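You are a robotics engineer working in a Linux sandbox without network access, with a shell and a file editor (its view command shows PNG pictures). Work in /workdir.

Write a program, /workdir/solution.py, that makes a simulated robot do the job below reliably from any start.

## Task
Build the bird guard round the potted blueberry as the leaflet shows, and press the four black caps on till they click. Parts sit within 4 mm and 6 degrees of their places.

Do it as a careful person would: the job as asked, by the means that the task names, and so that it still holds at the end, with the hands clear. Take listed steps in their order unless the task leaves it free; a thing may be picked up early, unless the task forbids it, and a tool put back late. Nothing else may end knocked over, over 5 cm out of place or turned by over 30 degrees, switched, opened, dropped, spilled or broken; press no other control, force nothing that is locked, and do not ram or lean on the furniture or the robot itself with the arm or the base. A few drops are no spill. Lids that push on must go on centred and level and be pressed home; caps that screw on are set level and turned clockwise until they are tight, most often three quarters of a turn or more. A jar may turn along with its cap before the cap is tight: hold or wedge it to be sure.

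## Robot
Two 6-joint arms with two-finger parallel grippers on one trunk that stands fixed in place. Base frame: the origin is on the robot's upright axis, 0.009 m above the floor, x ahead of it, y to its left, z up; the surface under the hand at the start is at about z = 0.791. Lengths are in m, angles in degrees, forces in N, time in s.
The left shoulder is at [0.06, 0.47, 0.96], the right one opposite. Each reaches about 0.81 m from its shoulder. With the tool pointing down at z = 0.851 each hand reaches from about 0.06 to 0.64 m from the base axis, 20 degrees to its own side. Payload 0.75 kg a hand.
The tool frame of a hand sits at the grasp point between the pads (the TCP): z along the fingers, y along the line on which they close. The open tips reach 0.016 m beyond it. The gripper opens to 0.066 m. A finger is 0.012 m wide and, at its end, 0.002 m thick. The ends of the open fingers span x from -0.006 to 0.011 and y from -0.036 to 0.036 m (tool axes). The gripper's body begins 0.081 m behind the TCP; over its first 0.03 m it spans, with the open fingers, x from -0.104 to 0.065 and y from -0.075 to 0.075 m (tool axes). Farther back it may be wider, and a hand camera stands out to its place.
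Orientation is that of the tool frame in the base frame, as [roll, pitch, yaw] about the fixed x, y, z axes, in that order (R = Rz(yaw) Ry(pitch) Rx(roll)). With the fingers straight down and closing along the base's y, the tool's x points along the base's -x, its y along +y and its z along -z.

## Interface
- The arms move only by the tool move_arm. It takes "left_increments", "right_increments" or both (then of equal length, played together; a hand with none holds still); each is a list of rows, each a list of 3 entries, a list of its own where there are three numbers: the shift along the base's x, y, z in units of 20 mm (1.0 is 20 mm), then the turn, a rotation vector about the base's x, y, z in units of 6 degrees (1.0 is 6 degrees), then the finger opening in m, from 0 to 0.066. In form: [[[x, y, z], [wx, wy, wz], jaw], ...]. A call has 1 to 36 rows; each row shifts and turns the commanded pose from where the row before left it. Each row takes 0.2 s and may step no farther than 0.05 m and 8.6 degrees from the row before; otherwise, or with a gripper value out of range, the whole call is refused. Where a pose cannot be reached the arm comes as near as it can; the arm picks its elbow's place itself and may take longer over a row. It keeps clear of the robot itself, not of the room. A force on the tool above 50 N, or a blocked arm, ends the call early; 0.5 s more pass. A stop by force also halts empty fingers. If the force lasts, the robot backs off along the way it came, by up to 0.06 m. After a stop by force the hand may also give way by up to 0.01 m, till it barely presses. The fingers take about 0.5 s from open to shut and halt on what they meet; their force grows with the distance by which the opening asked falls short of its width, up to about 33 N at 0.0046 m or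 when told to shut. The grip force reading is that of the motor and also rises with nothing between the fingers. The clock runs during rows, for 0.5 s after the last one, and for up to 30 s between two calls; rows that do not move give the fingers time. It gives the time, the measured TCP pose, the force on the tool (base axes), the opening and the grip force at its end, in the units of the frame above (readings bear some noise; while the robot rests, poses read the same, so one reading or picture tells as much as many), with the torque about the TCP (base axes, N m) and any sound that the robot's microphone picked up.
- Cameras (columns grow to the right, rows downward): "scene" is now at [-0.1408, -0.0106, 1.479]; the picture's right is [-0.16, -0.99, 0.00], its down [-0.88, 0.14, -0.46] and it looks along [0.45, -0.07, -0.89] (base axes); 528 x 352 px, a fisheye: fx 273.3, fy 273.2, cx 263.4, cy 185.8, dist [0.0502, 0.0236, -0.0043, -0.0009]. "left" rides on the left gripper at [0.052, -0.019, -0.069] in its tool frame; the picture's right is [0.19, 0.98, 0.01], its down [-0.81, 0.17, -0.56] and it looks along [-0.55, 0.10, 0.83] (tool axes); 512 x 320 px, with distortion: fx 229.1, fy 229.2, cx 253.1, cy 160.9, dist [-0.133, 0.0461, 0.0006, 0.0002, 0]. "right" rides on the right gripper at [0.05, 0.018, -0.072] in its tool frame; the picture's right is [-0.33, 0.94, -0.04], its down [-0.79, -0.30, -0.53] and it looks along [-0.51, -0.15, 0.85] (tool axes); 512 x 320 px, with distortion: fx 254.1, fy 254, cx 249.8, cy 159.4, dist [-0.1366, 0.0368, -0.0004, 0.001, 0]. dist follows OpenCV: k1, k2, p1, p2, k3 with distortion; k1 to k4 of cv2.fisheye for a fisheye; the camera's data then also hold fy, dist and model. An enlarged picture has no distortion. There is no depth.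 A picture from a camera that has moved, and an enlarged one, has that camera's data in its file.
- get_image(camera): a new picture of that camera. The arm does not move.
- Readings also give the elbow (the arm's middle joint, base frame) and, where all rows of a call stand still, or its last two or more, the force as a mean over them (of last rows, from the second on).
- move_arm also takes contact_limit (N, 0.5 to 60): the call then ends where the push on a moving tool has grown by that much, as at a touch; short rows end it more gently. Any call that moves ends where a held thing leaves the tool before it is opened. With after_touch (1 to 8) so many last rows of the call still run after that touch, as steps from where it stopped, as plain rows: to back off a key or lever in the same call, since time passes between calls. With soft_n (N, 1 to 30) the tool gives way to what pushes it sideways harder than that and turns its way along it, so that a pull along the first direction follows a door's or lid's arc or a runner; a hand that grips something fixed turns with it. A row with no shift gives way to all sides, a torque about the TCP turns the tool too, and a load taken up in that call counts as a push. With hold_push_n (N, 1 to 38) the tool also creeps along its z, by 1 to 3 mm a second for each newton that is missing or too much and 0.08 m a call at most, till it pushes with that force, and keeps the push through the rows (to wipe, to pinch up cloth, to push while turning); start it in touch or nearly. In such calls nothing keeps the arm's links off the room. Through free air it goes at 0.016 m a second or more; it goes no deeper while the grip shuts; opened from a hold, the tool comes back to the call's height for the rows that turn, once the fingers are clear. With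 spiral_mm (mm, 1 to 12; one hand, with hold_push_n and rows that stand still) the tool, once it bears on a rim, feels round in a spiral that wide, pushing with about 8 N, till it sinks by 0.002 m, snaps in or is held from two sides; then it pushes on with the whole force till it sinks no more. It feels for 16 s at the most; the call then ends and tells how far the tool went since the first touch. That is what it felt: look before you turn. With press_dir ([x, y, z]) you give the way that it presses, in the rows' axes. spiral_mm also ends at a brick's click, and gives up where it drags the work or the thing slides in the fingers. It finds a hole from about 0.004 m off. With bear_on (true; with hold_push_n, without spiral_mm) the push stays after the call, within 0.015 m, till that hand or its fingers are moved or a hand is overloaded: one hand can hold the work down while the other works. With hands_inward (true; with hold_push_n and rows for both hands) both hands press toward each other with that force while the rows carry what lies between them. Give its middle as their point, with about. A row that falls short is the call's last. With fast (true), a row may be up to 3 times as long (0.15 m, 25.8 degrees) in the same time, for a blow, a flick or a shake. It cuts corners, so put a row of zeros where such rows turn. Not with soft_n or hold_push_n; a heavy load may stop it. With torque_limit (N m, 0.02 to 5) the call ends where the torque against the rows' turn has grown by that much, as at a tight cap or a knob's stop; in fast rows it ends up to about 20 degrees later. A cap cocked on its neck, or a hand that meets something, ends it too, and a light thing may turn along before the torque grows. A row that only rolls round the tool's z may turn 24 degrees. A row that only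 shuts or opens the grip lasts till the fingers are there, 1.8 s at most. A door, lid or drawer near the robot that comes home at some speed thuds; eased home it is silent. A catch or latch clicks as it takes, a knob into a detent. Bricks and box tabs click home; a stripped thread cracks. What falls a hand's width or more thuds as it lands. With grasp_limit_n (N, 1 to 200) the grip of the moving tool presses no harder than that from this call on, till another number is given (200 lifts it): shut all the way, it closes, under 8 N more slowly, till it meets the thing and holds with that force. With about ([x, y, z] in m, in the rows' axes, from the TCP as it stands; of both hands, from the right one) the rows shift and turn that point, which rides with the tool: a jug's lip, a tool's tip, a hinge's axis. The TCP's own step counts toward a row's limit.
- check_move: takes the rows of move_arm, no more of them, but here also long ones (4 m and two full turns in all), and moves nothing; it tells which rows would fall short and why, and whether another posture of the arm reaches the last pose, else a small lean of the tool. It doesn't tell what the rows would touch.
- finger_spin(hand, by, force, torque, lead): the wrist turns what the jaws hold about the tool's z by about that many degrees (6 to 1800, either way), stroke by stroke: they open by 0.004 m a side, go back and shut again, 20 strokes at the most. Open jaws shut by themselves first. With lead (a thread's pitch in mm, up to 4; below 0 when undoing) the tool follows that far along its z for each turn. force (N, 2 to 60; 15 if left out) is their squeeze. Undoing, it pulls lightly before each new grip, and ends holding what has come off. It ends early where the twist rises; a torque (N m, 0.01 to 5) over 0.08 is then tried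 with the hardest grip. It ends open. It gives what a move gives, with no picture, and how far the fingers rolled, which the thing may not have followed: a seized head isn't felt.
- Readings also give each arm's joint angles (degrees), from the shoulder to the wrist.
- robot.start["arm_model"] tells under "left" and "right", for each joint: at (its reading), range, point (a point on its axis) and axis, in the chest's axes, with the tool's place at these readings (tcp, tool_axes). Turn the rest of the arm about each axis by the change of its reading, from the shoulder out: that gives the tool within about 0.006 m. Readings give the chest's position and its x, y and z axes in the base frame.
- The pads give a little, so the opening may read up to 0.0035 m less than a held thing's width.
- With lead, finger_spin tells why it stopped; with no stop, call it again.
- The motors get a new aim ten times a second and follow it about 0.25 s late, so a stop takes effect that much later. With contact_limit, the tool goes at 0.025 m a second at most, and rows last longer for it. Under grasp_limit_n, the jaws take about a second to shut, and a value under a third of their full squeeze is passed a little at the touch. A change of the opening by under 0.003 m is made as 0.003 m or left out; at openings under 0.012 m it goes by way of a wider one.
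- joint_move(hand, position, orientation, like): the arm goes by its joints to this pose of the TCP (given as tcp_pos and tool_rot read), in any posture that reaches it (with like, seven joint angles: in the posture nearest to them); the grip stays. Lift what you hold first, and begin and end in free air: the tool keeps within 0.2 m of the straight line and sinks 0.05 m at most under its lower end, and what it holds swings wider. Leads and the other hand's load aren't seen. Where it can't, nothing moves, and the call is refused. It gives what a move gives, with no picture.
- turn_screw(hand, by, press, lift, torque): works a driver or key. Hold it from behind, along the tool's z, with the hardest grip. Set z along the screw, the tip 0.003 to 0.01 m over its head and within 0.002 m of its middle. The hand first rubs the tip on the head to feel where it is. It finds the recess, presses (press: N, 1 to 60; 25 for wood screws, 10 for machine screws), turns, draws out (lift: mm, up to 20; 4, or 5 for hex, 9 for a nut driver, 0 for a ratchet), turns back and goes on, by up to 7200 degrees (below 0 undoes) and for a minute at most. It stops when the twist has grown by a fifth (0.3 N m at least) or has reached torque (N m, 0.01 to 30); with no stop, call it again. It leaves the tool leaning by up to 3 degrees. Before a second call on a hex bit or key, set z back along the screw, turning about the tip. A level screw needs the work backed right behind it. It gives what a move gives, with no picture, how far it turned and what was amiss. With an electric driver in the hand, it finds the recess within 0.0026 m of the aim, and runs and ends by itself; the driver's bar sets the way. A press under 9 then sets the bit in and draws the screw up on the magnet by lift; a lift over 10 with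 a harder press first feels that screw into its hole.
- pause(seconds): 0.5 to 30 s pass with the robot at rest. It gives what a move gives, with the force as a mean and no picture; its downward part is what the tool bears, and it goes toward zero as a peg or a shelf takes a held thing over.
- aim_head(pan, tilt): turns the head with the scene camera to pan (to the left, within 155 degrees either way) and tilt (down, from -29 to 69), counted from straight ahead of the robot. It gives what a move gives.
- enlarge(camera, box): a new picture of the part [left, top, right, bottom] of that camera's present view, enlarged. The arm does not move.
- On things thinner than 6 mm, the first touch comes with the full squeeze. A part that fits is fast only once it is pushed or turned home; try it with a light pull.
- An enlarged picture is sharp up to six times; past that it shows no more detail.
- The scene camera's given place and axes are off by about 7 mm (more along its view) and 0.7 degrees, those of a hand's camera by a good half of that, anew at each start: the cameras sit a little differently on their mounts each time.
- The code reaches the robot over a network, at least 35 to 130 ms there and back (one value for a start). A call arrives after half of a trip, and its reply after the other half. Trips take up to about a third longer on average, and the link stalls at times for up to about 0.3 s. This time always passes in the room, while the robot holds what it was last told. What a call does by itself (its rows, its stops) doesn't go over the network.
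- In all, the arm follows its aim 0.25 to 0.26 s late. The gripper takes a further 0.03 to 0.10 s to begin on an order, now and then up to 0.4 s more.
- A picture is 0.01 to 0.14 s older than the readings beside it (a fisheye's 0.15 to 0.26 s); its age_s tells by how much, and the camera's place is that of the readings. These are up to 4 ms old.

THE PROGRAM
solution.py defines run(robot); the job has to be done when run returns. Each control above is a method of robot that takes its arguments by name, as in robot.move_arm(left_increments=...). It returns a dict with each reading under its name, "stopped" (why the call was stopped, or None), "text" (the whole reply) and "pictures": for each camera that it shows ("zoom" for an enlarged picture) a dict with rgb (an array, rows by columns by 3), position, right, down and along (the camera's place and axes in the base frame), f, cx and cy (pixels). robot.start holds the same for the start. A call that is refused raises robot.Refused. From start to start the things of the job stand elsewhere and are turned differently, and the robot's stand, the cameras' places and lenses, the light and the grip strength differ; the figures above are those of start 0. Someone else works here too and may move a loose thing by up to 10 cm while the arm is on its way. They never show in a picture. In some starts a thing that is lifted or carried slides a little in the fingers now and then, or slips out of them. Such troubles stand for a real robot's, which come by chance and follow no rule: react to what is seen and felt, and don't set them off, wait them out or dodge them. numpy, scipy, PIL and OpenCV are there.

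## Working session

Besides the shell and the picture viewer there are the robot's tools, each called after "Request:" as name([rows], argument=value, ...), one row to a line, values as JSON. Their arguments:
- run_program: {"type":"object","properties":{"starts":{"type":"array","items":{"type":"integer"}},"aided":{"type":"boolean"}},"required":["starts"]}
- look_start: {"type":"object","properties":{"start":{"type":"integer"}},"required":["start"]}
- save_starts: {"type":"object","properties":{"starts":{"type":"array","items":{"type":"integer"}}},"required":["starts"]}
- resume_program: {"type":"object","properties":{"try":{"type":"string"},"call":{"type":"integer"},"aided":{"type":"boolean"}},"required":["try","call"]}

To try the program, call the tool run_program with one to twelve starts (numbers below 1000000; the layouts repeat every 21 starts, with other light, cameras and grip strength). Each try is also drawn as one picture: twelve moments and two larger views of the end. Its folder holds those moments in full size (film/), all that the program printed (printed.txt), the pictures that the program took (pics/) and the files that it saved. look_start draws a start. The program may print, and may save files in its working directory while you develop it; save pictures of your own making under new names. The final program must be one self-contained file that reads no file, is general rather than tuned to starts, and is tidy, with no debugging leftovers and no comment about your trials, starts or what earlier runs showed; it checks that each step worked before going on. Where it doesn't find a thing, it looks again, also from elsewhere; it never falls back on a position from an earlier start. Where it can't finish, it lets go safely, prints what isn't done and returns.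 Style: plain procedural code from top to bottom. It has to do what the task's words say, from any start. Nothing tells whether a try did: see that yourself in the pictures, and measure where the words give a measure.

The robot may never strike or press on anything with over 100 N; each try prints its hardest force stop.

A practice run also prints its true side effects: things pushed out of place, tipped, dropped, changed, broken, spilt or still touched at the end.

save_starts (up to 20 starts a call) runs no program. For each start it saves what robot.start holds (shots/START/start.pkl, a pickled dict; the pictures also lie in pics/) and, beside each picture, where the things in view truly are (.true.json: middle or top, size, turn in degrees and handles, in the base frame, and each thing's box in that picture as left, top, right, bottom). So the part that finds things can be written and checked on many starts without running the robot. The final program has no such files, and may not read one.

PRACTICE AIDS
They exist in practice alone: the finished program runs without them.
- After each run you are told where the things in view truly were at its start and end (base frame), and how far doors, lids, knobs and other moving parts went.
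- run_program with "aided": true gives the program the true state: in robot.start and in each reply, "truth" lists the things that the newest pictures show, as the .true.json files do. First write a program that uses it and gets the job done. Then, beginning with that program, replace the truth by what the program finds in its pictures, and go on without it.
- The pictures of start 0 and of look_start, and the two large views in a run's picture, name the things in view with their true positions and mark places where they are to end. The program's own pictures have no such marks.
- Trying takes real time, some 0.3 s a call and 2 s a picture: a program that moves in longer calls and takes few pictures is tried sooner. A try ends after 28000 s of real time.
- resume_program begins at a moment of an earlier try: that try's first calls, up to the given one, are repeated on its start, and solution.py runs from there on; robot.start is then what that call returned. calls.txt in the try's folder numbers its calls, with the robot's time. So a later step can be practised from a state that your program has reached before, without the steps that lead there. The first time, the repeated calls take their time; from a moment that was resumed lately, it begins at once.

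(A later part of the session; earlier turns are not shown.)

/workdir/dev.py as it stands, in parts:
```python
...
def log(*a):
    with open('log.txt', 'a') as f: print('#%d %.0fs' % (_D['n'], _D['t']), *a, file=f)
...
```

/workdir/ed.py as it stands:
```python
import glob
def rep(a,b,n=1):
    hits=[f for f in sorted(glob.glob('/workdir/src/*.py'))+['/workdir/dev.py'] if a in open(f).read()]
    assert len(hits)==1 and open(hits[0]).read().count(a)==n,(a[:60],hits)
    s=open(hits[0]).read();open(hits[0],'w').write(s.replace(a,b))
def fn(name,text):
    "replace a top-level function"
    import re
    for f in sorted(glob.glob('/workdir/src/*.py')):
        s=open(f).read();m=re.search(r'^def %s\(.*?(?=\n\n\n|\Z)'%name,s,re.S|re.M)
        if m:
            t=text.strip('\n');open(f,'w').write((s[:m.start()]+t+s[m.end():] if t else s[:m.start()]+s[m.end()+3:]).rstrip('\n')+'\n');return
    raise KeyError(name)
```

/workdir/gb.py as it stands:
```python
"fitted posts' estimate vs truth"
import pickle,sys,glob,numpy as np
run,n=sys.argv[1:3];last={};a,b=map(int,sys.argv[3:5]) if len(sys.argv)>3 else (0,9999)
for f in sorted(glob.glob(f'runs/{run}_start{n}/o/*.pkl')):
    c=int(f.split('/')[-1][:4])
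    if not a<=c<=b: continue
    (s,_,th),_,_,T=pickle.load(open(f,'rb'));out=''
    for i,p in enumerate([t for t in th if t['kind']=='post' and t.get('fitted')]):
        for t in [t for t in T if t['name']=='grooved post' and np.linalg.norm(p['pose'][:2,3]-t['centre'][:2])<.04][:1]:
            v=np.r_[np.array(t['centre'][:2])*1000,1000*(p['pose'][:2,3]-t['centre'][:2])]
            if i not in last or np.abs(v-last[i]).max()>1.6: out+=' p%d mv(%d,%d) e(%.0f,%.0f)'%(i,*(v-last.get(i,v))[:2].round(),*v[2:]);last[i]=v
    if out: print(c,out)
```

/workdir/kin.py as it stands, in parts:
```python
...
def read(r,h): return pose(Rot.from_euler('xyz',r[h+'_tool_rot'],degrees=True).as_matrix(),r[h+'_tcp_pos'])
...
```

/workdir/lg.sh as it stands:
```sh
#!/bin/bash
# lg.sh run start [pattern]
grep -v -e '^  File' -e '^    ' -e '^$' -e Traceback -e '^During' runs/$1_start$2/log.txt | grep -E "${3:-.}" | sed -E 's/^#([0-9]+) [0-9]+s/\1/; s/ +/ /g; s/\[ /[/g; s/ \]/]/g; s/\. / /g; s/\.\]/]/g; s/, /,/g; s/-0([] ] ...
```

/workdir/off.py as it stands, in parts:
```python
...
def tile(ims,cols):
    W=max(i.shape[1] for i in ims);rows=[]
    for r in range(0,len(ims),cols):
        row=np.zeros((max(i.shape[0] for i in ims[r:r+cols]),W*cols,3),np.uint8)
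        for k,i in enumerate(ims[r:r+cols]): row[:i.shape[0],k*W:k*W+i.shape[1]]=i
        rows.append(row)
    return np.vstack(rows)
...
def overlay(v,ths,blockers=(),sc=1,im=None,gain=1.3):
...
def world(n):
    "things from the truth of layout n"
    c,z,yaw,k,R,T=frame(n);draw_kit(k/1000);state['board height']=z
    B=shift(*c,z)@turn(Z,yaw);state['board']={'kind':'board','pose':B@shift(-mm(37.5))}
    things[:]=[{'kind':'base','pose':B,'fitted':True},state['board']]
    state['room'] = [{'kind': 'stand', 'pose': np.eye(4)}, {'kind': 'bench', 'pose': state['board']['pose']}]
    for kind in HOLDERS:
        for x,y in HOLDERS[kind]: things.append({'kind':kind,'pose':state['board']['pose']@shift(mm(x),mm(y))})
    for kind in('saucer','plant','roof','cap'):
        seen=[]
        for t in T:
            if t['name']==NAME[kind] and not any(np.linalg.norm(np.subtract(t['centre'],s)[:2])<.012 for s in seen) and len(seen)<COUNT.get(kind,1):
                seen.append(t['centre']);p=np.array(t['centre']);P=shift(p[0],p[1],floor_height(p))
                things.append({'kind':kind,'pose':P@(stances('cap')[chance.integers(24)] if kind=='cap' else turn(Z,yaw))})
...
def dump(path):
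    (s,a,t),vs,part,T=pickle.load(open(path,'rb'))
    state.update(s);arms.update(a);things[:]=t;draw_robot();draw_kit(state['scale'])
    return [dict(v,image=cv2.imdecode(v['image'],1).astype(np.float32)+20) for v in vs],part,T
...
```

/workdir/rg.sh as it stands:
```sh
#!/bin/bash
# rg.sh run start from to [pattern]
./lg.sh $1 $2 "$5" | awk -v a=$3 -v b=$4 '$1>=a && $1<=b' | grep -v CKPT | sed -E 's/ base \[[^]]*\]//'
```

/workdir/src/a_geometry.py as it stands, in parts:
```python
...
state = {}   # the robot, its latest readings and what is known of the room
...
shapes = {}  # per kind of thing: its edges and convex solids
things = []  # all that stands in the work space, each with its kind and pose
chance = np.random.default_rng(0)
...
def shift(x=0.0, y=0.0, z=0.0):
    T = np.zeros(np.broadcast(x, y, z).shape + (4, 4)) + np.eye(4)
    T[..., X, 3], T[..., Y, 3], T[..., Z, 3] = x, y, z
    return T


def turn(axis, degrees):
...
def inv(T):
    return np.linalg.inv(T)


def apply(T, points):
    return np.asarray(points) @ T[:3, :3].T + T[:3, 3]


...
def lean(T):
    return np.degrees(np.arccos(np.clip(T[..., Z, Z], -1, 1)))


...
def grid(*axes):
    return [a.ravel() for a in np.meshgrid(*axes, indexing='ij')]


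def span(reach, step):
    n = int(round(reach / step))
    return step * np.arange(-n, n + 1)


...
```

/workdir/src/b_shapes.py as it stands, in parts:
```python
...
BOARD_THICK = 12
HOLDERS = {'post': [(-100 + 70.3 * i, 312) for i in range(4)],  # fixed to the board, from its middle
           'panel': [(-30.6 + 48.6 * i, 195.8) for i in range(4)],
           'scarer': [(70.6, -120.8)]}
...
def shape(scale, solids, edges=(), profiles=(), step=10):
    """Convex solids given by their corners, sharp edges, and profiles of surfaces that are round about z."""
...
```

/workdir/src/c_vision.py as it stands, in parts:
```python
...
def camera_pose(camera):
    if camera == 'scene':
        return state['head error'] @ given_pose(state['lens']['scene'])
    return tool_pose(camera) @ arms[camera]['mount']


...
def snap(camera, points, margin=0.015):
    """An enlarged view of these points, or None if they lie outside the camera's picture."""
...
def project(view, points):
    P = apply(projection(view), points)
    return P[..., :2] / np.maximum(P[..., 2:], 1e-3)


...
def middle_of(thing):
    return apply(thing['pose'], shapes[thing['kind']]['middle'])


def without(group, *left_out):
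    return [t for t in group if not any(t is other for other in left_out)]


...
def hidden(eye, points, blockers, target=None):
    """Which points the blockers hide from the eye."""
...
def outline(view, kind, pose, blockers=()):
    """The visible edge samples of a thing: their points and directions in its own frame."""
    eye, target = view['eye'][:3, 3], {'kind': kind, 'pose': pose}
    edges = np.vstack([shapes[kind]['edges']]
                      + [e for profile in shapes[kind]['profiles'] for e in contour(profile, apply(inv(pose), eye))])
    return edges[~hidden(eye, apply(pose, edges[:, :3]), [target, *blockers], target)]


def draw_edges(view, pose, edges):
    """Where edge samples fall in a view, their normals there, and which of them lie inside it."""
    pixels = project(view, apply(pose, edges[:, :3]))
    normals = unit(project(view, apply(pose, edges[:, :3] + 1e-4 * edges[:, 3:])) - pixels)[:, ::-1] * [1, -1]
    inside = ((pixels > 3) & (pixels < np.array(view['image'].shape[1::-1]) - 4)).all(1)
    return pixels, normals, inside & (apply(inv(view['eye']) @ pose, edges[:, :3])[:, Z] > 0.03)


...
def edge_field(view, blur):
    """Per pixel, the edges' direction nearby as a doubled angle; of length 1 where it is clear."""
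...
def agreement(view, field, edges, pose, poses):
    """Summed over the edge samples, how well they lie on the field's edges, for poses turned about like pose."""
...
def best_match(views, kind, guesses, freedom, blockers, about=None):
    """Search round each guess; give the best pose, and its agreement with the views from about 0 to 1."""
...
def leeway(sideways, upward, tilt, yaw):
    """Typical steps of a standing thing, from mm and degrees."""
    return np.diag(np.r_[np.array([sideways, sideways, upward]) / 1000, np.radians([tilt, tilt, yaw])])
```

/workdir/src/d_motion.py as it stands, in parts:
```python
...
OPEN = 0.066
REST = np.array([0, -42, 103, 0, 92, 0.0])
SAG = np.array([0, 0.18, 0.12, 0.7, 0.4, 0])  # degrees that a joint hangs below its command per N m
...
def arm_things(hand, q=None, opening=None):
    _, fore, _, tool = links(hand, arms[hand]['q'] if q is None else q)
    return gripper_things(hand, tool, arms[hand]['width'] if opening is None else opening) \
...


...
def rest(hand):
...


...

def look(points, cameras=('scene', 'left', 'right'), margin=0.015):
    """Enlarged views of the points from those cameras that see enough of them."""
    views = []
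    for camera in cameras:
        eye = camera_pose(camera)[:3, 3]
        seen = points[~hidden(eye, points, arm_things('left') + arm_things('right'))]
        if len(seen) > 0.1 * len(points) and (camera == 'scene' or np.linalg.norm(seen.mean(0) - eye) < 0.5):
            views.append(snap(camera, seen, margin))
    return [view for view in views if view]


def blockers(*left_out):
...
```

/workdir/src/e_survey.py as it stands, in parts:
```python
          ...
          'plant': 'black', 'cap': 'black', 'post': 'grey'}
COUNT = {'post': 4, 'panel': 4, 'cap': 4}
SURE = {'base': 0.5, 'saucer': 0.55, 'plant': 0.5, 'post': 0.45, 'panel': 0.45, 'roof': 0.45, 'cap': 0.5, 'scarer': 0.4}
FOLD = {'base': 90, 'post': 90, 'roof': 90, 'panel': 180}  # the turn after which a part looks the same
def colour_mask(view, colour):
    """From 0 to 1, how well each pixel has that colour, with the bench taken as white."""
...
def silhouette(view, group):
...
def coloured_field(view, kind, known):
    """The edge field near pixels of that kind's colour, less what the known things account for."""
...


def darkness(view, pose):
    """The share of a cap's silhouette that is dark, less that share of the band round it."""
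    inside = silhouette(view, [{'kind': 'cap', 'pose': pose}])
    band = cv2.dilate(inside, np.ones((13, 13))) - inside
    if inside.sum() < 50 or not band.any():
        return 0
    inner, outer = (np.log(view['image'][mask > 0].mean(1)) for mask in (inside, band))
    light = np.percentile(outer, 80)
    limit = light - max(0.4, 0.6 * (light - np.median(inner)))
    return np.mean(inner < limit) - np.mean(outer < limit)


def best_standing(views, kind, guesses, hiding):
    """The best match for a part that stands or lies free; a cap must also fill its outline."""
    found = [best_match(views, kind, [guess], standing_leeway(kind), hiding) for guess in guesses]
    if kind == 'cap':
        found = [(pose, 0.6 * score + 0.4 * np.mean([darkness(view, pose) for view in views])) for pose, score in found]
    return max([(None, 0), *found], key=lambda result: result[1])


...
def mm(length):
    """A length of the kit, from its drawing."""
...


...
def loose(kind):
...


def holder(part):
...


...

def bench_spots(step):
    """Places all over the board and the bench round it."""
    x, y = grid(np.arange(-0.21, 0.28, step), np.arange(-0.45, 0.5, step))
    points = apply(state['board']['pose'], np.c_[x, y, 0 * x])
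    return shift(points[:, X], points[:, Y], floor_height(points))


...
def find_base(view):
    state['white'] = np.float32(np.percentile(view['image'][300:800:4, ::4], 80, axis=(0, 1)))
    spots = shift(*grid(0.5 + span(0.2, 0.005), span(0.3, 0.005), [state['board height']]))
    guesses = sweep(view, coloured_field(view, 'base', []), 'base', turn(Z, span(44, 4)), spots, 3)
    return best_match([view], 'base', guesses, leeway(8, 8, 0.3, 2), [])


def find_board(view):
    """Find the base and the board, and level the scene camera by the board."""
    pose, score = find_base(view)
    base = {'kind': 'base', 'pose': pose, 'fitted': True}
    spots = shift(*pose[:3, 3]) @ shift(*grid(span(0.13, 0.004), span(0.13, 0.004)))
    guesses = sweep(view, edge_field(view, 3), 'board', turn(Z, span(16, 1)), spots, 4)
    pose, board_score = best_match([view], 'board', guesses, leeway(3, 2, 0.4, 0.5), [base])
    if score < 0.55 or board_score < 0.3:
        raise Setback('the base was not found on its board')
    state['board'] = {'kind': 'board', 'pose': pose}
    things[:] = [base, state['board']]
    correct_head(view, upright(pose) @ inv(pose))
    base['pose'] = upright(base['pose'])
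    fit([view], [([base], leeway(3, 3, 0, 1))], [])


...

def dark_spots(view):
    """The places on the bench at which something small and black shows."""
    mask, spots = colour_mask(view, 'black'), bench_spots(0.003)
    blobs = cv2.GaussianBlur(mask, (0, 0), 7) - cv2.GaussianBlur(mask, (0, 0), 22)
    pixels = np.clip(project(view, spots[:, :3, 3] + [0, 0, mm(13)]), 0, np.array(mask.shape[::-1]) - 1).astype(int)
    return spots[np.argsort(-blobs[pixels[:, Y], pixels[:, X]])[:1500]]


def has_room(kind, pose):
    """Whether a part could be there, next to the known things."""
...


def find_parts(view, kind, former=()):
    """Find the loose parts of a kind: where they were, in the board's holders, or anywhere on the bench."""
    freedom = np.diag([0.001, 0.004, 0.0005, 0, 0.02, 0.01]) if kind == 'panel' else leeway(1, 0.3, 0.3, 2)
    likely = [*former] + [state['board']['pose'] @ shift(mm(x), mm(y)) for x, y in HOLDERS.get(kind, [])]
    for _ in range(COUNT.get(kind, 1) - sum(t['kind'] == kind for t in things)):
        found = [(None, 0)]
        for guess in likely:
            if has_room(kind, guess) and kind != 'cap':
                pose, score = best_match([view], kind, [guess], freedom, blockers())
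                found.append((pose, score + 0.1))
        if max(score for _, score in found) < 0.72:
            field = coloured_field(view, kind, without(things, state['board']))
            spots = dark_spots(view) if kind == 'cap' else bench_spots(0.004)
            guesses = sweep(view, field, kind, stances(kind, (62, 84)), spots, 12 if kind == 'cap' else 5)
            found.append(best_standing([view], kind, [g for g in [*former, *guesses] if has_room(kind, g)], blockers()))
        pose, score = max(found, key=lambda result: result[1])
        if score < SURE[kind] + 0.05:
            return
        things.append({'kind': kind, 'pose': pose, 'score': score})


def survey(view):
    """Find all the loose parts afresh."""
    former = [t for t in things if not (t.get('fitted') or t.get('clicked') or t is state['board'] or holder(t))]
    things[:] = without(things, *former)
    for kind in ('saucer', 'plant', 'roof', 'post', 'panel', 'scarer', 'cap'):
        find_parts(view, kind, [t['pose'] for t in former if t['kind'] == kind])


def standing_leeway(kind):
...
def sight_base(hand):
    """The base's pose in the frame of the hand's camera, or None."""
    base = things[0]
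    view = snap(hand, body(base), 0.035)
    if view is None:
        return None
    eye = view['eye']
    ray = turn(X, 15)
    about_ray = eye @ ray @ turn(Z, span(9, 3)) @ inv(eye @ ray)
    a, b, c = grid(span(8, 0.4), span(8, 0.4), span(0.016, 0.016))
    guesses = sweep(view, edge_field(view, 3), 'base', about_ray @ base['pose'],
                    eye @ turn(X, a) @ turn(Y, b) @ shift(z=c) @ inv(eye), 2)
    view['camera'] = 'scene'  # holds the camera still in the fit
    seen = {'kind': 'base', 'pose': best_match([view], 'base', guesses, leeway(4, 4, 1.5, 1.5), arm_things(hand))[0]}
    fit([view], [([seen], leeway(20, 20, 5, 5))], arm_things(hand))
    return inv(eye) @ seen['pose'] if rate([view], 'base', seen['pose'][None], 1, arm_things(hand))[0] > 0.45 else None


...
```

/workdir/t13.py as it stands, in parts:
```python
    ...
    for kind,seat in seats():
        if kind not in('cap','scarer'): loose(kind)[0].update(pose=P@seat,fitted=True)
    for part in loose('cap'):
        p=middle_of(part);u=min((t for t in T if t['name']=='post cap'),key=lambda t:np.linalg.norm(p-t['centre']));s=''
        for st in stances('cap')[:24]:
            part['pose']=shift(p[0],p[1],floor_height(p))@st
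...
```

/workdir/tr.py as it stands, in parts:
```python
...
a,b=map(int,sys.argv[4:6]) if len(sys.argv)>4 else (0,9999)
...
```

View /workdir/v/a.jpg

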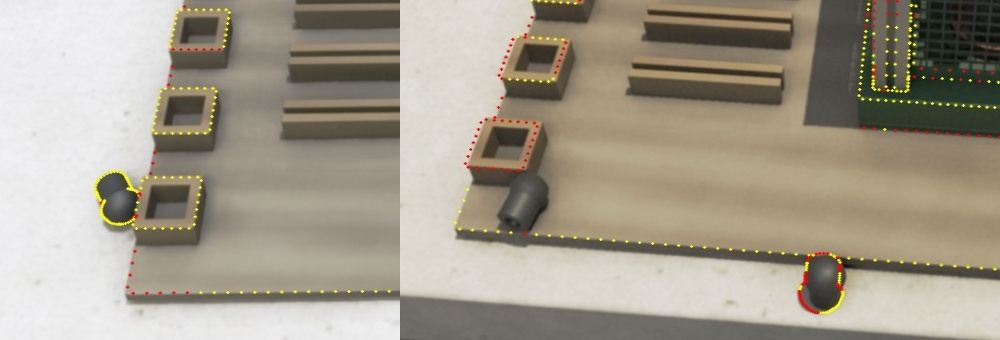

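```bash
cd /workdir && cp -r src old/src_019
python3 - <<'EOF'
from ed import *
rep("REST = np.array([0, -42, 103, 0, 92, 0.0])","REST = np.array([0, -42, 92, 0, 100, 0.0])")
fn('look','''
def look(points, cameras=('scene', 'left', 'right'), margin=0.015):
    """Enlarged views of the points from those cameras that see enough of them."""
    views = []
    for camera in cameras:
        eye = camera_pose(camera)[:3, 3]
        if np.mean(hidden(eye, points, blockers())) < 0.94 \\
                and (camera == 'scene' or np.linalg.norm(points.mean(0) - eye) < 0.5):
            views.append(snap(camera, points[~hidden(eye, points, arm_things('left') + arm_things('right'))], margin))
    return [view for view in views if view]
''')
fn('sweep','''
def sweep(view, field, kind, batches, count):
    """The likeliest of many poses, which come in batches that are turned alike."""
    found, scores = [np.zeros((0, 4, 4))], [[]]
    for poses in filter(len, batches):
        typical = shift(*(poses[:, :3, 3].mean(0) - poses[len(poses) // 2, :3, 3])) @ poses[len(poses) // 2]
        edges = chance.permutation(outline(view, kind, typical))
        for samples, keep in ((28, len(poses) // 15 + 20), (250, 20)):
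            score = agreement(view, field, edges[:samples], typical, poses) / (len(edges[:samples]) + 20)
            best = np.argsort(-score)[:keep]
            poses, score = poses[best], score[best]
        found.append(poses)
        scores.append(score)
    poses = np.concatenate(found)[np.argsort(-np.concatenate(scores))]
    distinct = []
    while len(poses) and len(distinct) < count:
        distinct.append(poses[0])
        poses = poses[(np.linalg.norm(poses[:, :3, 3] - poses[0, :3, 3], axis=1) > 0.007)
                      | (np.abs(poses[:, :3, :3] - poses[0, :3, :3]).max((1, 2)) > 0.35)]
    return distinct
''')
rep("'base', turn(Z, span(44, 4)), spots, 3)","'base', (spots @ turn(Z, a) for a in span(44, 4)), 3)")
rep("'board', turn(Z, span(16, 1)), spots, 4)","'board', (spots @ turn(Z, a) for a in span(16, 1)), 4)")
rep("""    guesses = sweep(view, edge_field(view, 3), 'base', about_ray @ base['pose'],
                    eye @ turn(X, a) @ turn(Y, b) @ shift(z=c) @ inv(eye), 2)
""","""    across_ray = eye @ turn(X, a) @ turn(Y, b) @ shift(z=c) @ inv(eye)
    guesses = sweep(view, edge_field(view, 3), 'base', (across_ray @ pose for pose in about_ray @ base['pose']), 2)
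""")
fn('best_standing','')
fn('floor_height','''
def relief():
    """A map in cells of 2 mm of the height of all that a part can lie on."""
    heights = np.full((900, 900), state['board']['pose'][Z, 3] - mm(BOARD_THICK), np.float32)
    solids = [apply(t['pose'], corners) for t in things for corners in shapes[t['kind']]['corners']
              if t['kind'] in ('board', 'base', 'roof') and not holder(t)]
    for corners in sorted(solids, key=lambda c: c[:, Z].max()):
        cv2.fillConvexPoly(heights, cv2.convexHull(cell(corners)), corners[:, Z].max())
    return cv2.erode(heights, np.ones((3, 3))).T


def cell(points):
    return np.clip(np.int32(points[..., :2] * 500 + 450), 0, 899)


def resting(kind, stance, spots, heights):
    """The poses of a part that is lowered in this stance onto these spots, where it would not tip further."""
    centred = shift(*-apply(stance, shapes[kind]['middle'])) @ stance
    marks = shapes[kind]['skin'][::len(shapes[kind]['skin']) // 80 + 1]
    points = apply(centred, marks)
    cells = cell(np.float32(spots[:, None, :2]) + np.float32(points[:, :2]))
    needed = heights[cells[..., X], cells[..., Y]] - points[:, Z]
    upper = marks[:, Z] > shapes[kind]['middle'][Z]
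    lower = marks[:, Z] < shapes[kind]['middle'][Z] * (0.4 if kind == 'cap' else 1)
    steady = (lean(stance) < 20) | (np.abs(needed[:, upper].max(1) - needed[:, lower].max(1)) < 0.004)
    return shift(*spots[steady, :2].T, needed[steady].max(1)) @ centred
''')
fn('bench_spots','''
def bench_spots(step):
    """Places all over the board and the bench round it."""
    x, y = grid(np.arange(-0.22, 0.3, step), np.arange(-0.47, 0.52, step))
    return apply(state['board']['pose'], np.c_[x, y, 0 * x])
''')
fn('stances','''
def stances(kind):
    """The ways in which a part can stand."""
    return turn(Z, np.arange(0, FOLD.get(kind, 1), 15 if kind == 'post' else 4))


def lying(tilts, step):
    tilt, yaw = grid(tilts, np.arange(0, 360, step))
    return turn(Z, yaw) @ turn(Y, tilt)
''')
fn('dark_spots','''
def dark_spots(view, count):
    """The places at which something small and black shows most clearly."""
    spots = bench_spots(0.003)
    spots[:, Z] = relief()[tuple(cell(spots).T)] + mm(13)
    pixels = project(view, spots).astype(int)
    seen = ((pixels >= 0) & (pixels < view['image'].shape[1::-1])).all(1)
    spots, pixels = spots[seen], pixels[seen]
    mask = colour_mask(view, 'black') * (1 - silhouette(view, [t for t in blockers() if t['kind'] not in FLAT]))
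    size = mm(4) * view['f'] / np.median(np.linalg.norm(spots - view['eye'][:3, 3], axis=1))
    blobs = cv2.GaussianBlur(mask, (0, 0), size) - cv2.GaussianBlur(mask, (0, 0), 4 * size)
    spots, found = spots[np.argsort(-blobs[pixels[:, Y], pixels[:, X]])], []
    while len(spots) and len(found) < count:
        found.append(spots[0])
        spots = spots[np.linalg.norm(spots - spots[0], axis=1) > 0.022]
    return found


def cap_near(view, spot, reach, hiding):
    """The best match for a cap that stands, lies or leans near this spot. It must also fill its outline."""
    x, y = grid(span(reach, 0.0015), span(reach, 0.0015))
    spots, heights, found = spot[:2] + np.c_[x, y], relief(), [(None, 0)]
    for family, count, handicap in ((stances('cap'), 1, 0.02), (lying([83], 15), 4, 0), (lying([62, 108], 15), 2, 0.04)):
        batches = (resting('cap', stance, spots, heights) for stance in family)
        for guess in sweep(view, edge_field(view, 2), 'cap', batches, count):
            pose, score = best_match([view], 'cap', [guess], leeway(1, 0.3, 2, 5), hiding)
            found.append((pose, 0.8 * score + 0.25 * darkness(view, pose) - handicap))
    return max(found, key=lambda result: result[1])
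''')
rep("COUNT = {","FLAT = 'board', 'base', 'roof'  # things that a part can lie on\nCOUNT = {")
rep("if t['kind'] in ('board', 'base', 'roof') and not holder(t)]","if t['kind'] in FLAT and not holder(t)]")
fn('find_parts','''
def find_caps(view, former):
    spots = [apply(pose, shapes['cap']['middle']) for pose in former] + dark_spots(view, 12)
    found = [cap_near(view, spot, 0.012, blockers()) for spot in spots]
    for pose, score in sorted(found, key=lambda result: -result[1]):
        if missing('cap') and score > SURE['cap'] + 0.05 and has_room('cap', pose):
            things.append({'kind': 'cap', 'pose': pose, 'score': score})


def missing(kind):
    return COUNT.get(kind, 1) - sum(t['kind'] == kind for t in things)


def find_parts(view, kind, former):
    """Find the loose parts of a kind: where they were, in the board's holders, or anywhere on the bench."""
    freedom = np.diag([0.001, 0.004, 0.0005, 0, 0.02, 0.01]) if kind == 'panel' else leeway(1, 0.3, 0.3, 2)
    likely = [(pose, 0) for pose in former] + [(state['board']['pose'] @ shift(*mm(at)), 0.1) for at in HOLDERS.get(kind, [])]
    spots, heights = bench_spots(0.004), relief()
    for _ in range(missing(kind)):
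        found = [(None, 0)]
        for guess, bonus in likely:
            if has_room(kind, guess):
                pose, score = best_match([view], kind, [guess], freedom, blockers())
                found.append((pose, score + bonus))
        if max(score for _, score in found) < 0.72:
            field = coloured_field(view, kind, without(things, state['board']))
            guesses = sweep(view, field, kind, (resting(kind, stance, spots, heights) for stance in stances(kind)), 5)
            found += [best_match([view], kind, [g], standing_leeway(kind), blockers()) for g in guesses if has_room(kind, g)]
        pose, score = max(found, key=lambda result: result[1])
        if score < SURE[kind] + 0.05:
            return
        things.append({'kind': kind, 'pose': pose, 'score': score})
''')
rep("""'scarer', 'cap'):
        find_parts(view, kind, [t['pose'] for t in former if t['kind'] == kind])
""","""'scarer'):
        find_parts(view, kind, [t['pose'] for t in former if t['kind'] == kind])
    find_caps(view, [t['pose'] for t in former if t['kind'] == 'cap'])
""")
fn('darkness','''
def darkness(view, pose):
    """The share of a cap's outline at which the picture is darker inside than outside, less the rest."""
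    pixels, normals, _ = draw_edges(view, pose, outline(view, 'cap', pose))
    inside = silhouette(view, [{'kind': 'cap', 'pose': pose}])
    sides = np.float32([pixels + 3 * normals, pixels - 3 * normals])
    covered = cv2.remap(inside, sides, None, cv2.INTER_NEAREST).astype(int)
    light = np.log(cv2.remap(view['image'], sides, None, cv2.INTER_LINEAR, borderMode=cv2.BORDER_REPLICATE).mean(2))
    rim = covered[0] - covered[1]
    return (rim * np.clip((light[1] - light[0]) / 0.25, -1, 1)).sum() / (np.abs(rim).sum() + 1)
''')
EOF
cat >> off.py <<'EOF'
def floor_height(p): return relief()[tuple(cell(np.array(p)).T)]
def crop(v,t,r=32,sc=2):
    p=np.clip(project(v,middle_of(t)).astype(int),r,np.array(v['image'].shape[1::-1])-r);w={k:v[k] for k in('camera','f','eye')}
    w.update(image=v['image'][p[1]-r:p[1]+r,p[0]-r:p[0]+r],centre=v['centre']-p+r);return overlay(w,[t],things,sc,gain=1.6)
def label(im,s): cv2.putText(im,s,(1,11),0,.38,(255,255,0),1,cv2.LINE_AA);return im
EOF
cat > t24.py <<'EOF'
"cap finding in surveys"
exec(open('off.py').read())
ims=[]
for d in sorted(glob.glob('runs/%s_start*'%sys.argv[1])):
    F=sorted(glob.glob(d+'/o/*survey.pkl'))
    for f in F[:1]+F[1:][-1:]:
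        (v,),_,T=dump(f);things[:]=without(things,*loose('cap'));t0=time.time();COUNT['cap']=7;SURE['cap']=.4;find_caps(v,[]);s=''
        C=[u for u in T if u['name']=='post cap' and u['centre'][2]<.9];got=set()
        for t in loose('cap'):
            u=min(C,key=lambda u:np.linalg.norm(middle_of(t)-u['centre']),default=None);ok=u and np.linalg.norm(middle_of(t)-u['centre'])<.016
            if ok: got.add(tuple(u['centre']))
            bad=not ok or abs(lean(t['pose'])-u['tilt'])>12
            s+=' %d%s'%(100*t['score'],'X' if not ok else 't' if bad else '')
            if bad and t['score']>.55 or not bad and t['score']<.7: ims.append(label(crop(v,t),'%s %d%s'%(d[14:],100*t['score'],'X'*int(bad))))
        print(f[14:-11],s,'missed',[c for c in {tuple(u['centre']) for u in C} if not any(np.allclose(c,g,atol=.003) for g in got)],'%.0fs'%(time.time()-t0))
cv2.imwrite('v/a.jpg',tile(ims,10))
EOF
python3 t24.py 019
```

```text
12/o/0064  71 67 63 missed [(0.319, 0.155, 0.831)] 3s
12/o/0725  62 60X 55X 52X 51X missed [(0.329, 0.227, 0.831)] 4s
15/o/0064  94 80 49X missed [(0.223, -0.05, 0.803), (0.535, 0.298, 0.803)] 3s
15/o/0565  68 59X 56X 56X missed [] 4s
16/o/0065  93 91 78 48X missed [(0.573, 0.364, 0.81)] 3s
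21/o/0065  90 89 86 76 45X missed [] 3s
21/o/0427  89 86 83 77 57X 55X 50X missed [] 4s
23/o/0064  91 82 76 75 50X 48X 46X missed [] 3s
23/o/0645  90 63X 53X 53X missed [] 3s
25/o/0065  83 61 45X missed [(0.668, 0.246, 0.814), (0.709, 0.319, 0.815)] 4s
25/o/0609  60X 53X 51X missed [] 3s
3/o/0065  86 82 53X 52X 45X missed [(0.34, 0.107, 0.808)] 3s
3/o/0702  57t 51X 47X 46X missed [] 3s
5/o/0066  88 86 81 71 51X missed [] 3s
9/o/0066  82 67 63 57X 50X missed [(0.272, 0.282, 0.816)] 3s
```

View /workdir/v/a.jpg

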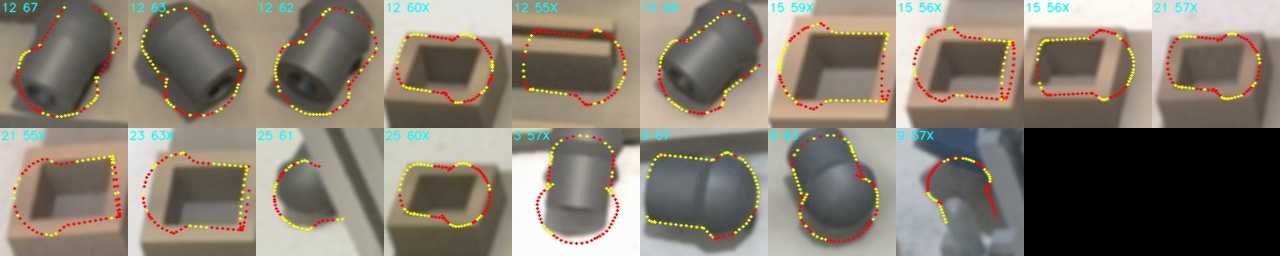

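```bash
cd /workdir && wc -l src/*.py && cat mk.sh && cat src/a_geometry.py src/b_shapes.py
```

```text
  162 src/a_geometry.py
  153 src/b_shapes.py
  289 src/c_vision.py
  277 src/d_motion.py
  349 src/e_survey.py
  246 src/f_plan.py
  287 src/g_skills.py
  105 src/h_main.py
 1868 total
#!/bin/bash
# mk.sh            -> final program;  mk.sh dev < experiment -> with harness
cd /workdir; python3 - <<'PY'
import glob
open('solution.py','w').write('\n\n\n'.join(open(f).read().strip('\n') for f in sorted(glob.glob('src/[a-z]_*.py')))+'\n')
PY
if [ "$1" = dev ]; then cat dev.py >> solution.py; cat >> solution.py; fi
python3 -m py_compile solution.py && wc -l solution.py
"""Build the bird guard round the potted blueberry.

The parts are found by matching the edges of their known shapes to the pictures. The guard's base
serves as a gauge for the errors of the arms and cameras. Then each part is fetched, measured in the
hand, seated and checked, in the leaflet's order.

Lengths are in m, joint angles in degrees, and a pose is a 4 x 4 matrix in the robot's base frame.
"""
from contextlib import suppress

import cv2
import numpy as np
from scipy.optimize import least_squares
from scipy.spatial import ConvexHull
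from scipy.spatial.transform import Rotation

X, Y, Z = 0, 1, 2
SIDE = {'left': 1, 'right': -1}
OTHER = {'left': 'right', 'right': 'left'}

state = {}   # the robot, its latest readings and what is known of the room
arms = {}    # per hand: its commanded pose, its calibration and the part that it holds
shapes = {}  # per kind of thing: its edges and convex solids
things = []  # all that stands in the work space, each with its kind and pose
chance = np.random.default_rng(0)


class Setback(Exception):
    """A step did not work."""


# ---------------------------------------------------------------- geometry

def unit(v):
    return v / (np.linalg.norm(v, axis=-1, keepdims=True) + 1e-12)


def shift(x=0.0, y=0.0, z=0.0):
    T = np.zeros(np.broadcast(x, y, z).shape + (4, 4)) + np.eye(4)
    T[..., X, 3], T[..., Y, 3], T[..., Z, 3] = x, y, z
    return T


def turn(axis, degrees):
    a = np.radians(degrees)
    i, j = (axis + 1) % 3, (axis + 2) % 3
    T = np.zeros(np.shape(a) + (4, 4)) + np.eye(4)
    T[..., i, i] = T[..., j, j] = np.cos(a)
    T[..., j, i] = np.sin(a)
    T[..., i, j] = -np.sin(a)
    return T


def inv(T):
    return np.linalg.inv(T)


def apply(T, points):
    return np.asarray(points) @ T[:3, :3].T + T[:3, 3]


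def nudge(T, step):
    """T shifted by step[:3] and turned about its own origin by the rotation vector step[3:]."""
    U = T.copy()
    U[:3, 3] += step[:3]
    U[:3, :3] = cv2.Rodrigues(np.array(step[3:6], float))[0] @ T[:3, :3]
    return U


def between(A, B):
    """The step that nudges A onto B."""
    return np.r_[B[:3, 3] - A[:3, 3], Rotation.from_matrix(B[:3, :3] @ A[:3, :3].T).as_rotvec()]


def heading(v):
    return np.degrees(np.arctan2(v[Y], v[X]))


def lean(T):
    return np.degrees(np.arccos(np.clip(T[..., Z, Z], -1, 1)))


def upright(T):
    return shift(*T[:3, 3]) @ turn(Z, heading(T[:3, X]))


def grid(*axes):
    return [a.ravel() for a in np.meshgrid(*axes, indexing='ij')]


def span(reach, step):
    n = int(round(reach / step))
    return step * np.arange(-n, n + 1)


# ---------------------------------------------------------------- arm kinematics

UPPER_ARM, ELBOW_OFFSET, FOREARM, HAND = 0.3, 0.06, 0.3, 0.1997


def shoulder(hand):
    return np.array([0.06, 0.47 * SIDE[hand], 0.96])


def links(hand, q):
    """The frames of the upper arm, forearm, wrist and tool."""
    s = -SIDE[hand]
    q = np.transpose(q)
    upper = arms[hand]['shoulder'] @ turn(Z, s * q[0]) @ turn(Y, q[1])
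    fore = upper @ shift(ELBOW_OFFSET, 0, UPPER_ARM) @ turn(Y, q[2] - 90)
    wrist = fore @ shift(FOREARM) @ turn(X, s * q[3]) @ turn(Y, q[4])
    return upper, fore, wrist, wrist @ turn(X, s * q[5]) @ shift(HAND) @ turn(Y, 90)


def forward(hand, q):
    return links(hand, q)[3]


def inverse(hand, T):
    """Joint angles for tool poses, with the elbow up and the wrist bent down."""
    s = -SIDE[hand]
    T = inv(arms[hand]['shoulder']) @ T
    w = T[..., :3, 3] - HAND * T[..., :3, Z]
    a, b = np.hypot(ELBOW_OFFSET, UPPER_ARM), FOREARM
    d = np.clip(np.linalg.norm(w, axis=-1), 0.02, a + b - 1e-6)
    kink = np.degrees(np.arctan2(ELBOW_OFFSET, UPPER_ARM))
    bearing = np.degrees(np.arctan2(w[..., Y], w[..., X]))
    rise = np.arctan2(w[..., Z], np.hypot(w[..., X], w[..., Y]))
    q2 = 90 - kink - np.degrees(rise + np.arccos((a * a + d * d - b * b) / (2 * a * d)))
    q3 = 180 + kink - np.degrees(np.arccos((a * a + b * b - d * d) / (2 * a * b)))
    M = turn(Y, 90 - q2 - q3) @ turn(Z, -bearing) @ T @ turn(Y, -90)
    q4 = np.degrees(np.arctan2(M[..., 1, 0], -M[..., 2, 0]))
    q5 = np.degrees(np.arccos(np.clip(M[..., 0, 0], -1, 1)))
    q6 = np.degrees(np.arctan2(M[..., 0, 1], M[..., 0, 2]))
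    return np.stack([s * bearing, q2, q3, s * q4, q5, s * q6], -1)


def strain(q):
    """0 for an easy posture, about 1 near a limit or a singularity, infinite beyond."""
    low, easy_low = np.array([[-100, -80, 23, -165, 13, -165], [-90, -60, 58, -120, 32, -135]])
    high, easy_high = np.array([[120, 68, 160, 165, 118, 165], [100, 58, 140, 120, 103, 135]])
    excess = np.maximum(0, np.maximum((easy_low - q) / (easy_low - low), (q - easy_high) / (high - easy_high)))
    return np.where(excess.max(-1) > 1, np.inf, (excess ** 2).sum(-1))


def joint_axes(hand, q):
    """For each joint a point on its axis, and that axis."""
    s = -SIDE[hand]
    upper, fore, wrist, _ = links(hand, q)
    points = np.array([T[:3, 3] for T in (upper, upper, fore, wrist, wrist, wrist)])
    return points, np.array([[0, 0, s], upper[:3, Y], fore[:3, Y], s * fore[:3, X], wrist[:3, Y], s * wrist[:3, X]])


def gravity_torques(hand, q):
    upper, fore, _, tool = links(hand, q)
    points, axes = joint_axes(hand, q)
    torques = np.zeros(6)
    for joints, mass, centre in ((2, 0.8, apply(upper, [0.02, 0, 0.2])), (3, 0.73, apply(fore, [0.19, 0, 0])),
                                 (6, 0.72, apply(tool, [-0.02, 0, -0.105]))):
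        lever = centre - points[:joints]
        torques[:joints] += 9.81 * mass * (lever[:, X] * axes[:joints, Y] - lever[:, Y] * axes[:joints, X])
    return torques
# ---------------------------------------------------------------- shapes (drawn in mm)

BASE_TOP, BASE_FLOOR, PITCH = 31, 5, 70
POST_SHOULDER, POST_TOP, POST_HALF = 168, 188.5, 11.1
PANEL_HALF, PANEL_TOP = 64, 140.3
SAUCER_FLOOR, ROOF_PLATE, ROOF_BOSS = 3.5, 5, 31.5
BOARD_THICK = 12
HOLDERS = {'post': [(-100 + 70.3 * i, 312) for i in range(4)],  # fixed to the board, from its middle
           'panel': [(-30.6 + 48.6 * i, 195.8) for i in range(4)],
           'scarer': [(70.6, -120.8)]}


def line(a, b, step=5):
    """Edge samples, each a point and a direction."""
    a, b = np.array(a, float), np.array(b, float)
    n = max(1, round(np.linalg.norm(b - a) / step))
    return np.hstack([a + (b - a) * (np.arange(n)[:, None] + 0.5) / n, np.tile(unit(b - a), (n, 1))])


def rectangle(x, y, z, half_x, half_y, step=5):
    P = [(x + i * half_x, y + j * half_y, z) for i, j in ((1, 1), (-1, 1), (-1, -1), (1, -1))]
    return np.vstack([line(P[i - 1], P[i], step) for i in range(4)])


def square(centre, z, half, step=5):
    return rectangle(centre, centre, z, half, half, step)


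def arc(centre, z, radius, angles):
    c, s = np.cos(angles), np.sin(angles)
    return np.c_[centre + radius * c, centre + radius * s, z + 0 * c, -s, c, 0 * c]


def circle(centre, z, radius, n):
    return arc(centre, z, radius, np.arange(n) * 2 * np.pi / n)


def fourfold(*edges):
    pairs = np.vstack(edges).reshape(-1, 3)
    return np.vstack([apply(turn(Z, a), pairs).reshape(-1, 6) for a in (0, 90, 180, 270)])


def block(xs, ys, zs):
    return np.transpose(grid(xs, ys, zs)).astype(float)


def lathe(profile, angles=range(0, 360, 30)):
    return np.vstack([apply(turn(Z, a), [(r, 0, z) for r, z in profile]) for a in angles])


def skin(hull, step):
    """Points all over a convex hull's surface, about a step apart."""
    points = []
    for corners in hull.points[hull.simplices]:
        n = int(2 * np.ptp(corners, axis=0).max() / step) + 1
        i, j = np.triu_indices(n + 1)
        points.append(np.c_[i, j - i, n - j] @ corners / n)
    points = np.vstack(points)
    points = points[np.argsort(-np.linalg.norm(points - hull.points.mean(0), axis=1))]
    first = np.unique(np.floor((points - hull.points.mean(0)) / step), axis=0, return_index=True)[1]
    return points[first]


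def shape(scale, solids, edges=(), profiles=(), step=10):
    """Convex solids given by their corners, sharp edges, and profiles of surfaces that are round about z."""
    hulls = [ConvexHull(np.asarray(corners) * scale) for corners in solids]
    points = np.vstack([skin(h, step * scale) for h in hulls])
    middle = (points.min(0) + points.max(0)) / 2
    return {'planes': [np.unique(h.equations.round(6), axis=0) for h in hulls],
            'corners': [h.points for h in hulls],
            'skin': points, 'middle': middle, 'radius': np.linalg.norm(points - middle, axis=1).max(),
            'edges': np.vstack([np.zeros((0, 6)), *edges]) * [scale, scale, scale, 1, 1, 1],
            'profiles': [np.array(p) * scale for p in profiles]}


def draw_kit(scale):
    """The kit's shapes, with scale metres to a drawn millimetre."""
    state['scale'] = scale
    shapes['base'] = shape(
        scale, [apply(turn(Z, a), block((54.2, 89.7), (-89.7, 89.7), (0, BASE_TOP))) for a in (0, 90, 180, 270)]
        + [block((-55, 55), (-55, 55), (0, BASE_FLOOR))],
        [square(0, 0, 89.7, 7), square(0, BASE_TOP, 89.7), square(0, BASE_TOP, 54.2), square(0, BASE_FLOOR, 54.2, 7),
         fourfold(square(PITCH, BASE_TOP, 11.4, 3)), circle(0, 10, 39.7, 36)], step=18)

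    h, top = POST_HALF, POST_SHOULDER
    pin = [(4.2, top), (4.2, 185), (2.3, POST_TOP)]
    shapes['post'] = shape(
        scale, [block((-h, h), (-h, h), (0, top)), lathe(pin, range(0, 360, 45))],
        [fourfold(line((h, h, 0), (h, h, top), 7), line((h, 2.7, 0), (h, 2.7, top - 4), 12),
                  line((2.7, h, 0), (2.7, h, top - 4), 12), square((h + 4.4) / 2, top, (h - 4.4) / 2, 2.3),
                  square((h + 2.7) / 2, 0, (h - 2.7) / 2, 2)), circle(0, POST_TOP, 2.3, 8)], [pin])

    w, top = PANEL_HALF, PANEL_TOP
    bars = [((w, 0), (w, top), 5), ((-w, 0), (-w, top), 5), ((-w, top), (w, top), 4), ((-w, 0), (w, 0), 6),
            ((w - 8.4, 10), (w - 8.4, top - 10), 9), ((8.4 - w, 10), (8.4 - w, top - 10), 9),
            ((9 - w, top - 9.2), (w - 9, top - 9.2), 8), ((9 - w, 9.2), (w - 9, 9.2), 9)]
    shapes['panel'] = shape(scale, [block((-1.9, 1.9), (-w, w), (0, top))],
                            [line((x, *a), (x, *b), step) for x in (-1.9, 1.9) for a, b, step in bars], step=12)

    boss = [(10.2, ROOF_PLATE), (10.2, ROOF_BOSS)]
    shapes['roof'] = shape(
        scale, [block((-84.2, 84.2), (-84.2, 84.2), (0, ROOF_PLATE)), lathe(boss)],
        [square(0, 0, 84.2, 7), square(0, ROOF_PLATE, 84.2, 6), circle(0, ROOF_BOSS, 10.2, 20),
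         circle(0, ROOF_BOSS, 5.4, 14), fourfold(circle(PITCH, ROOF_PLATE, 5.9, 12), square(30, ROOF_PLATE, 21.5, 9))],
        [boss], step=14)

    wall = [(29.5, 0), (34, 17.8), (32.9, 17.8), (27.6, SAUCER_FLOOR)]
    shapes['saucer'] = shape(
        scale, [lathe(wall, (a, a + 24)) for a in range(0, 360, 24)] + [lathe([(29.5, 0), (29.5, SAUCER_FLOOR)])],
        [circle(0, 0, 29.5, 40), circle(0, 17.8, 34, 60), circle(0, 17.8, 32.2, 30), circle(0, 4.4, 27, 30)])

    body, collar = [(20.3, 0), (25.2, 47.7)], [(26.9, 47.7), (26.9, 56)]
    crown = [(14, 98), (31, 112), (31, 136), (14, 150)]
    shapes['plant'] = shape(
        scale, [lathe(body), lathe(collar), lathe(crown, range(0, 360, 45)), block((-3, 3), (-3, 3), (56, 100))],
        [circle(0, 0, 20.3, 40), circle(0, 56, 26.9, 48), circle(0, 56, 24.9, 30)], [body, collar])

    stem = [(3.6, 0), (3.6, 52)]
    shapes['scarer'] = shape(scale, [lathe(stem), lathe([(24, 58), (24, 72)], range(0, 360, 45))],
                             [circle(0, 0, 3.6, 12), circle(0, 73, 3.6, 12)], [stem], step=7)

    neck = [(10.1, 0), (10.1, 17)]
    knob = [(10.1, 17), (12.8, 21), (11.4, 25.4), (8.4, 28.9), (4.6, 31.2), (0.5, 32)]
    shapes['cap'] = shape(scale, [lathe(neck), lathe(knob)], [circle(0, 0, 10.1, 28)], [neck, knob], step=6)

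    solids = [block((-150, 150), (-333, 333), (-BOARD_THICK, 0))]
    edges = [rectangle(0, 0, z, 149.6, 331.8, 8) for z in (0, -BOARD_THICK)]
    for kind, half_x, half_y, top in (('post', 18.3, 18.3, 20.6), ('panel', 8, 53, 18), ('scarer', 10, 10, 20.6)):
        for x, y in HOLDERS[kind]:
            solids.append(block((x - half_x, x + half_x), (y - half_y, y + half_y), (0, top)))
            edges += [rectangle(x, y, top, half_x, half_y)] * (kind == 'post')
    shapes['board'] = shape(scale, solids, edges, step=60)

    # Seen from the board: the bench, and the room kept for the leaflet and for what stands behind and beside it.
    leaflet = np.vstack([block((162, 600), (-430, 82), [-12]), block((205, 600), (-430, 82), [270])])
    shapes['bench'] = shape(scale, [block((-230, 900), (-900, 900), (-200, -BOARD_THICK)), leaflet,
                                    block((280, 900), (-900, 900), (-12, 400)), block((-190, 900), (445, 900), (-12, 65)),
                                    block((-190, 900), (540, 900), (-12, 325)),
                                    block((-190, 900), (-900, -425), (-12, 325))], step=300)


def draw_robot():
    shapes['finger'] = shape(0.001, [np.vstack([block((-3, 11), (0, 2.5), [16]), block((-27, 30), (0, 28), [-50]),
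                                                block((-22, 22), (0, 30), [-62])])], step=8)
    shapes['forearm'] = shape(0.001, [block((0, 315), (-30, 30), (-26, 26))], step=26)
    for hand in SIDE:
        cube = apply(arms[hand]['mount'], block((-9, 9), (-9, 9), (-22, -4)) / 1000) * 1000
        shapes[hand] = shape(0.001, [block((-20, 20), (-75, 75), (-104, -64)), cube,
                                     block((-108, -60), (-22, 22), (-135, -88)),
                                     block((-62, -20), (-18, 18), (-133, -86)),
                                     block((-28, 28), (-32, 32), (-215, -104))], step=16)
    shapes['stand'] = shape(0.001, [block((-300, 190), (-600, 600), (500, 850)),
                                    block((-300, -40), (-100, 100), (850, 1600))], step=300)
```

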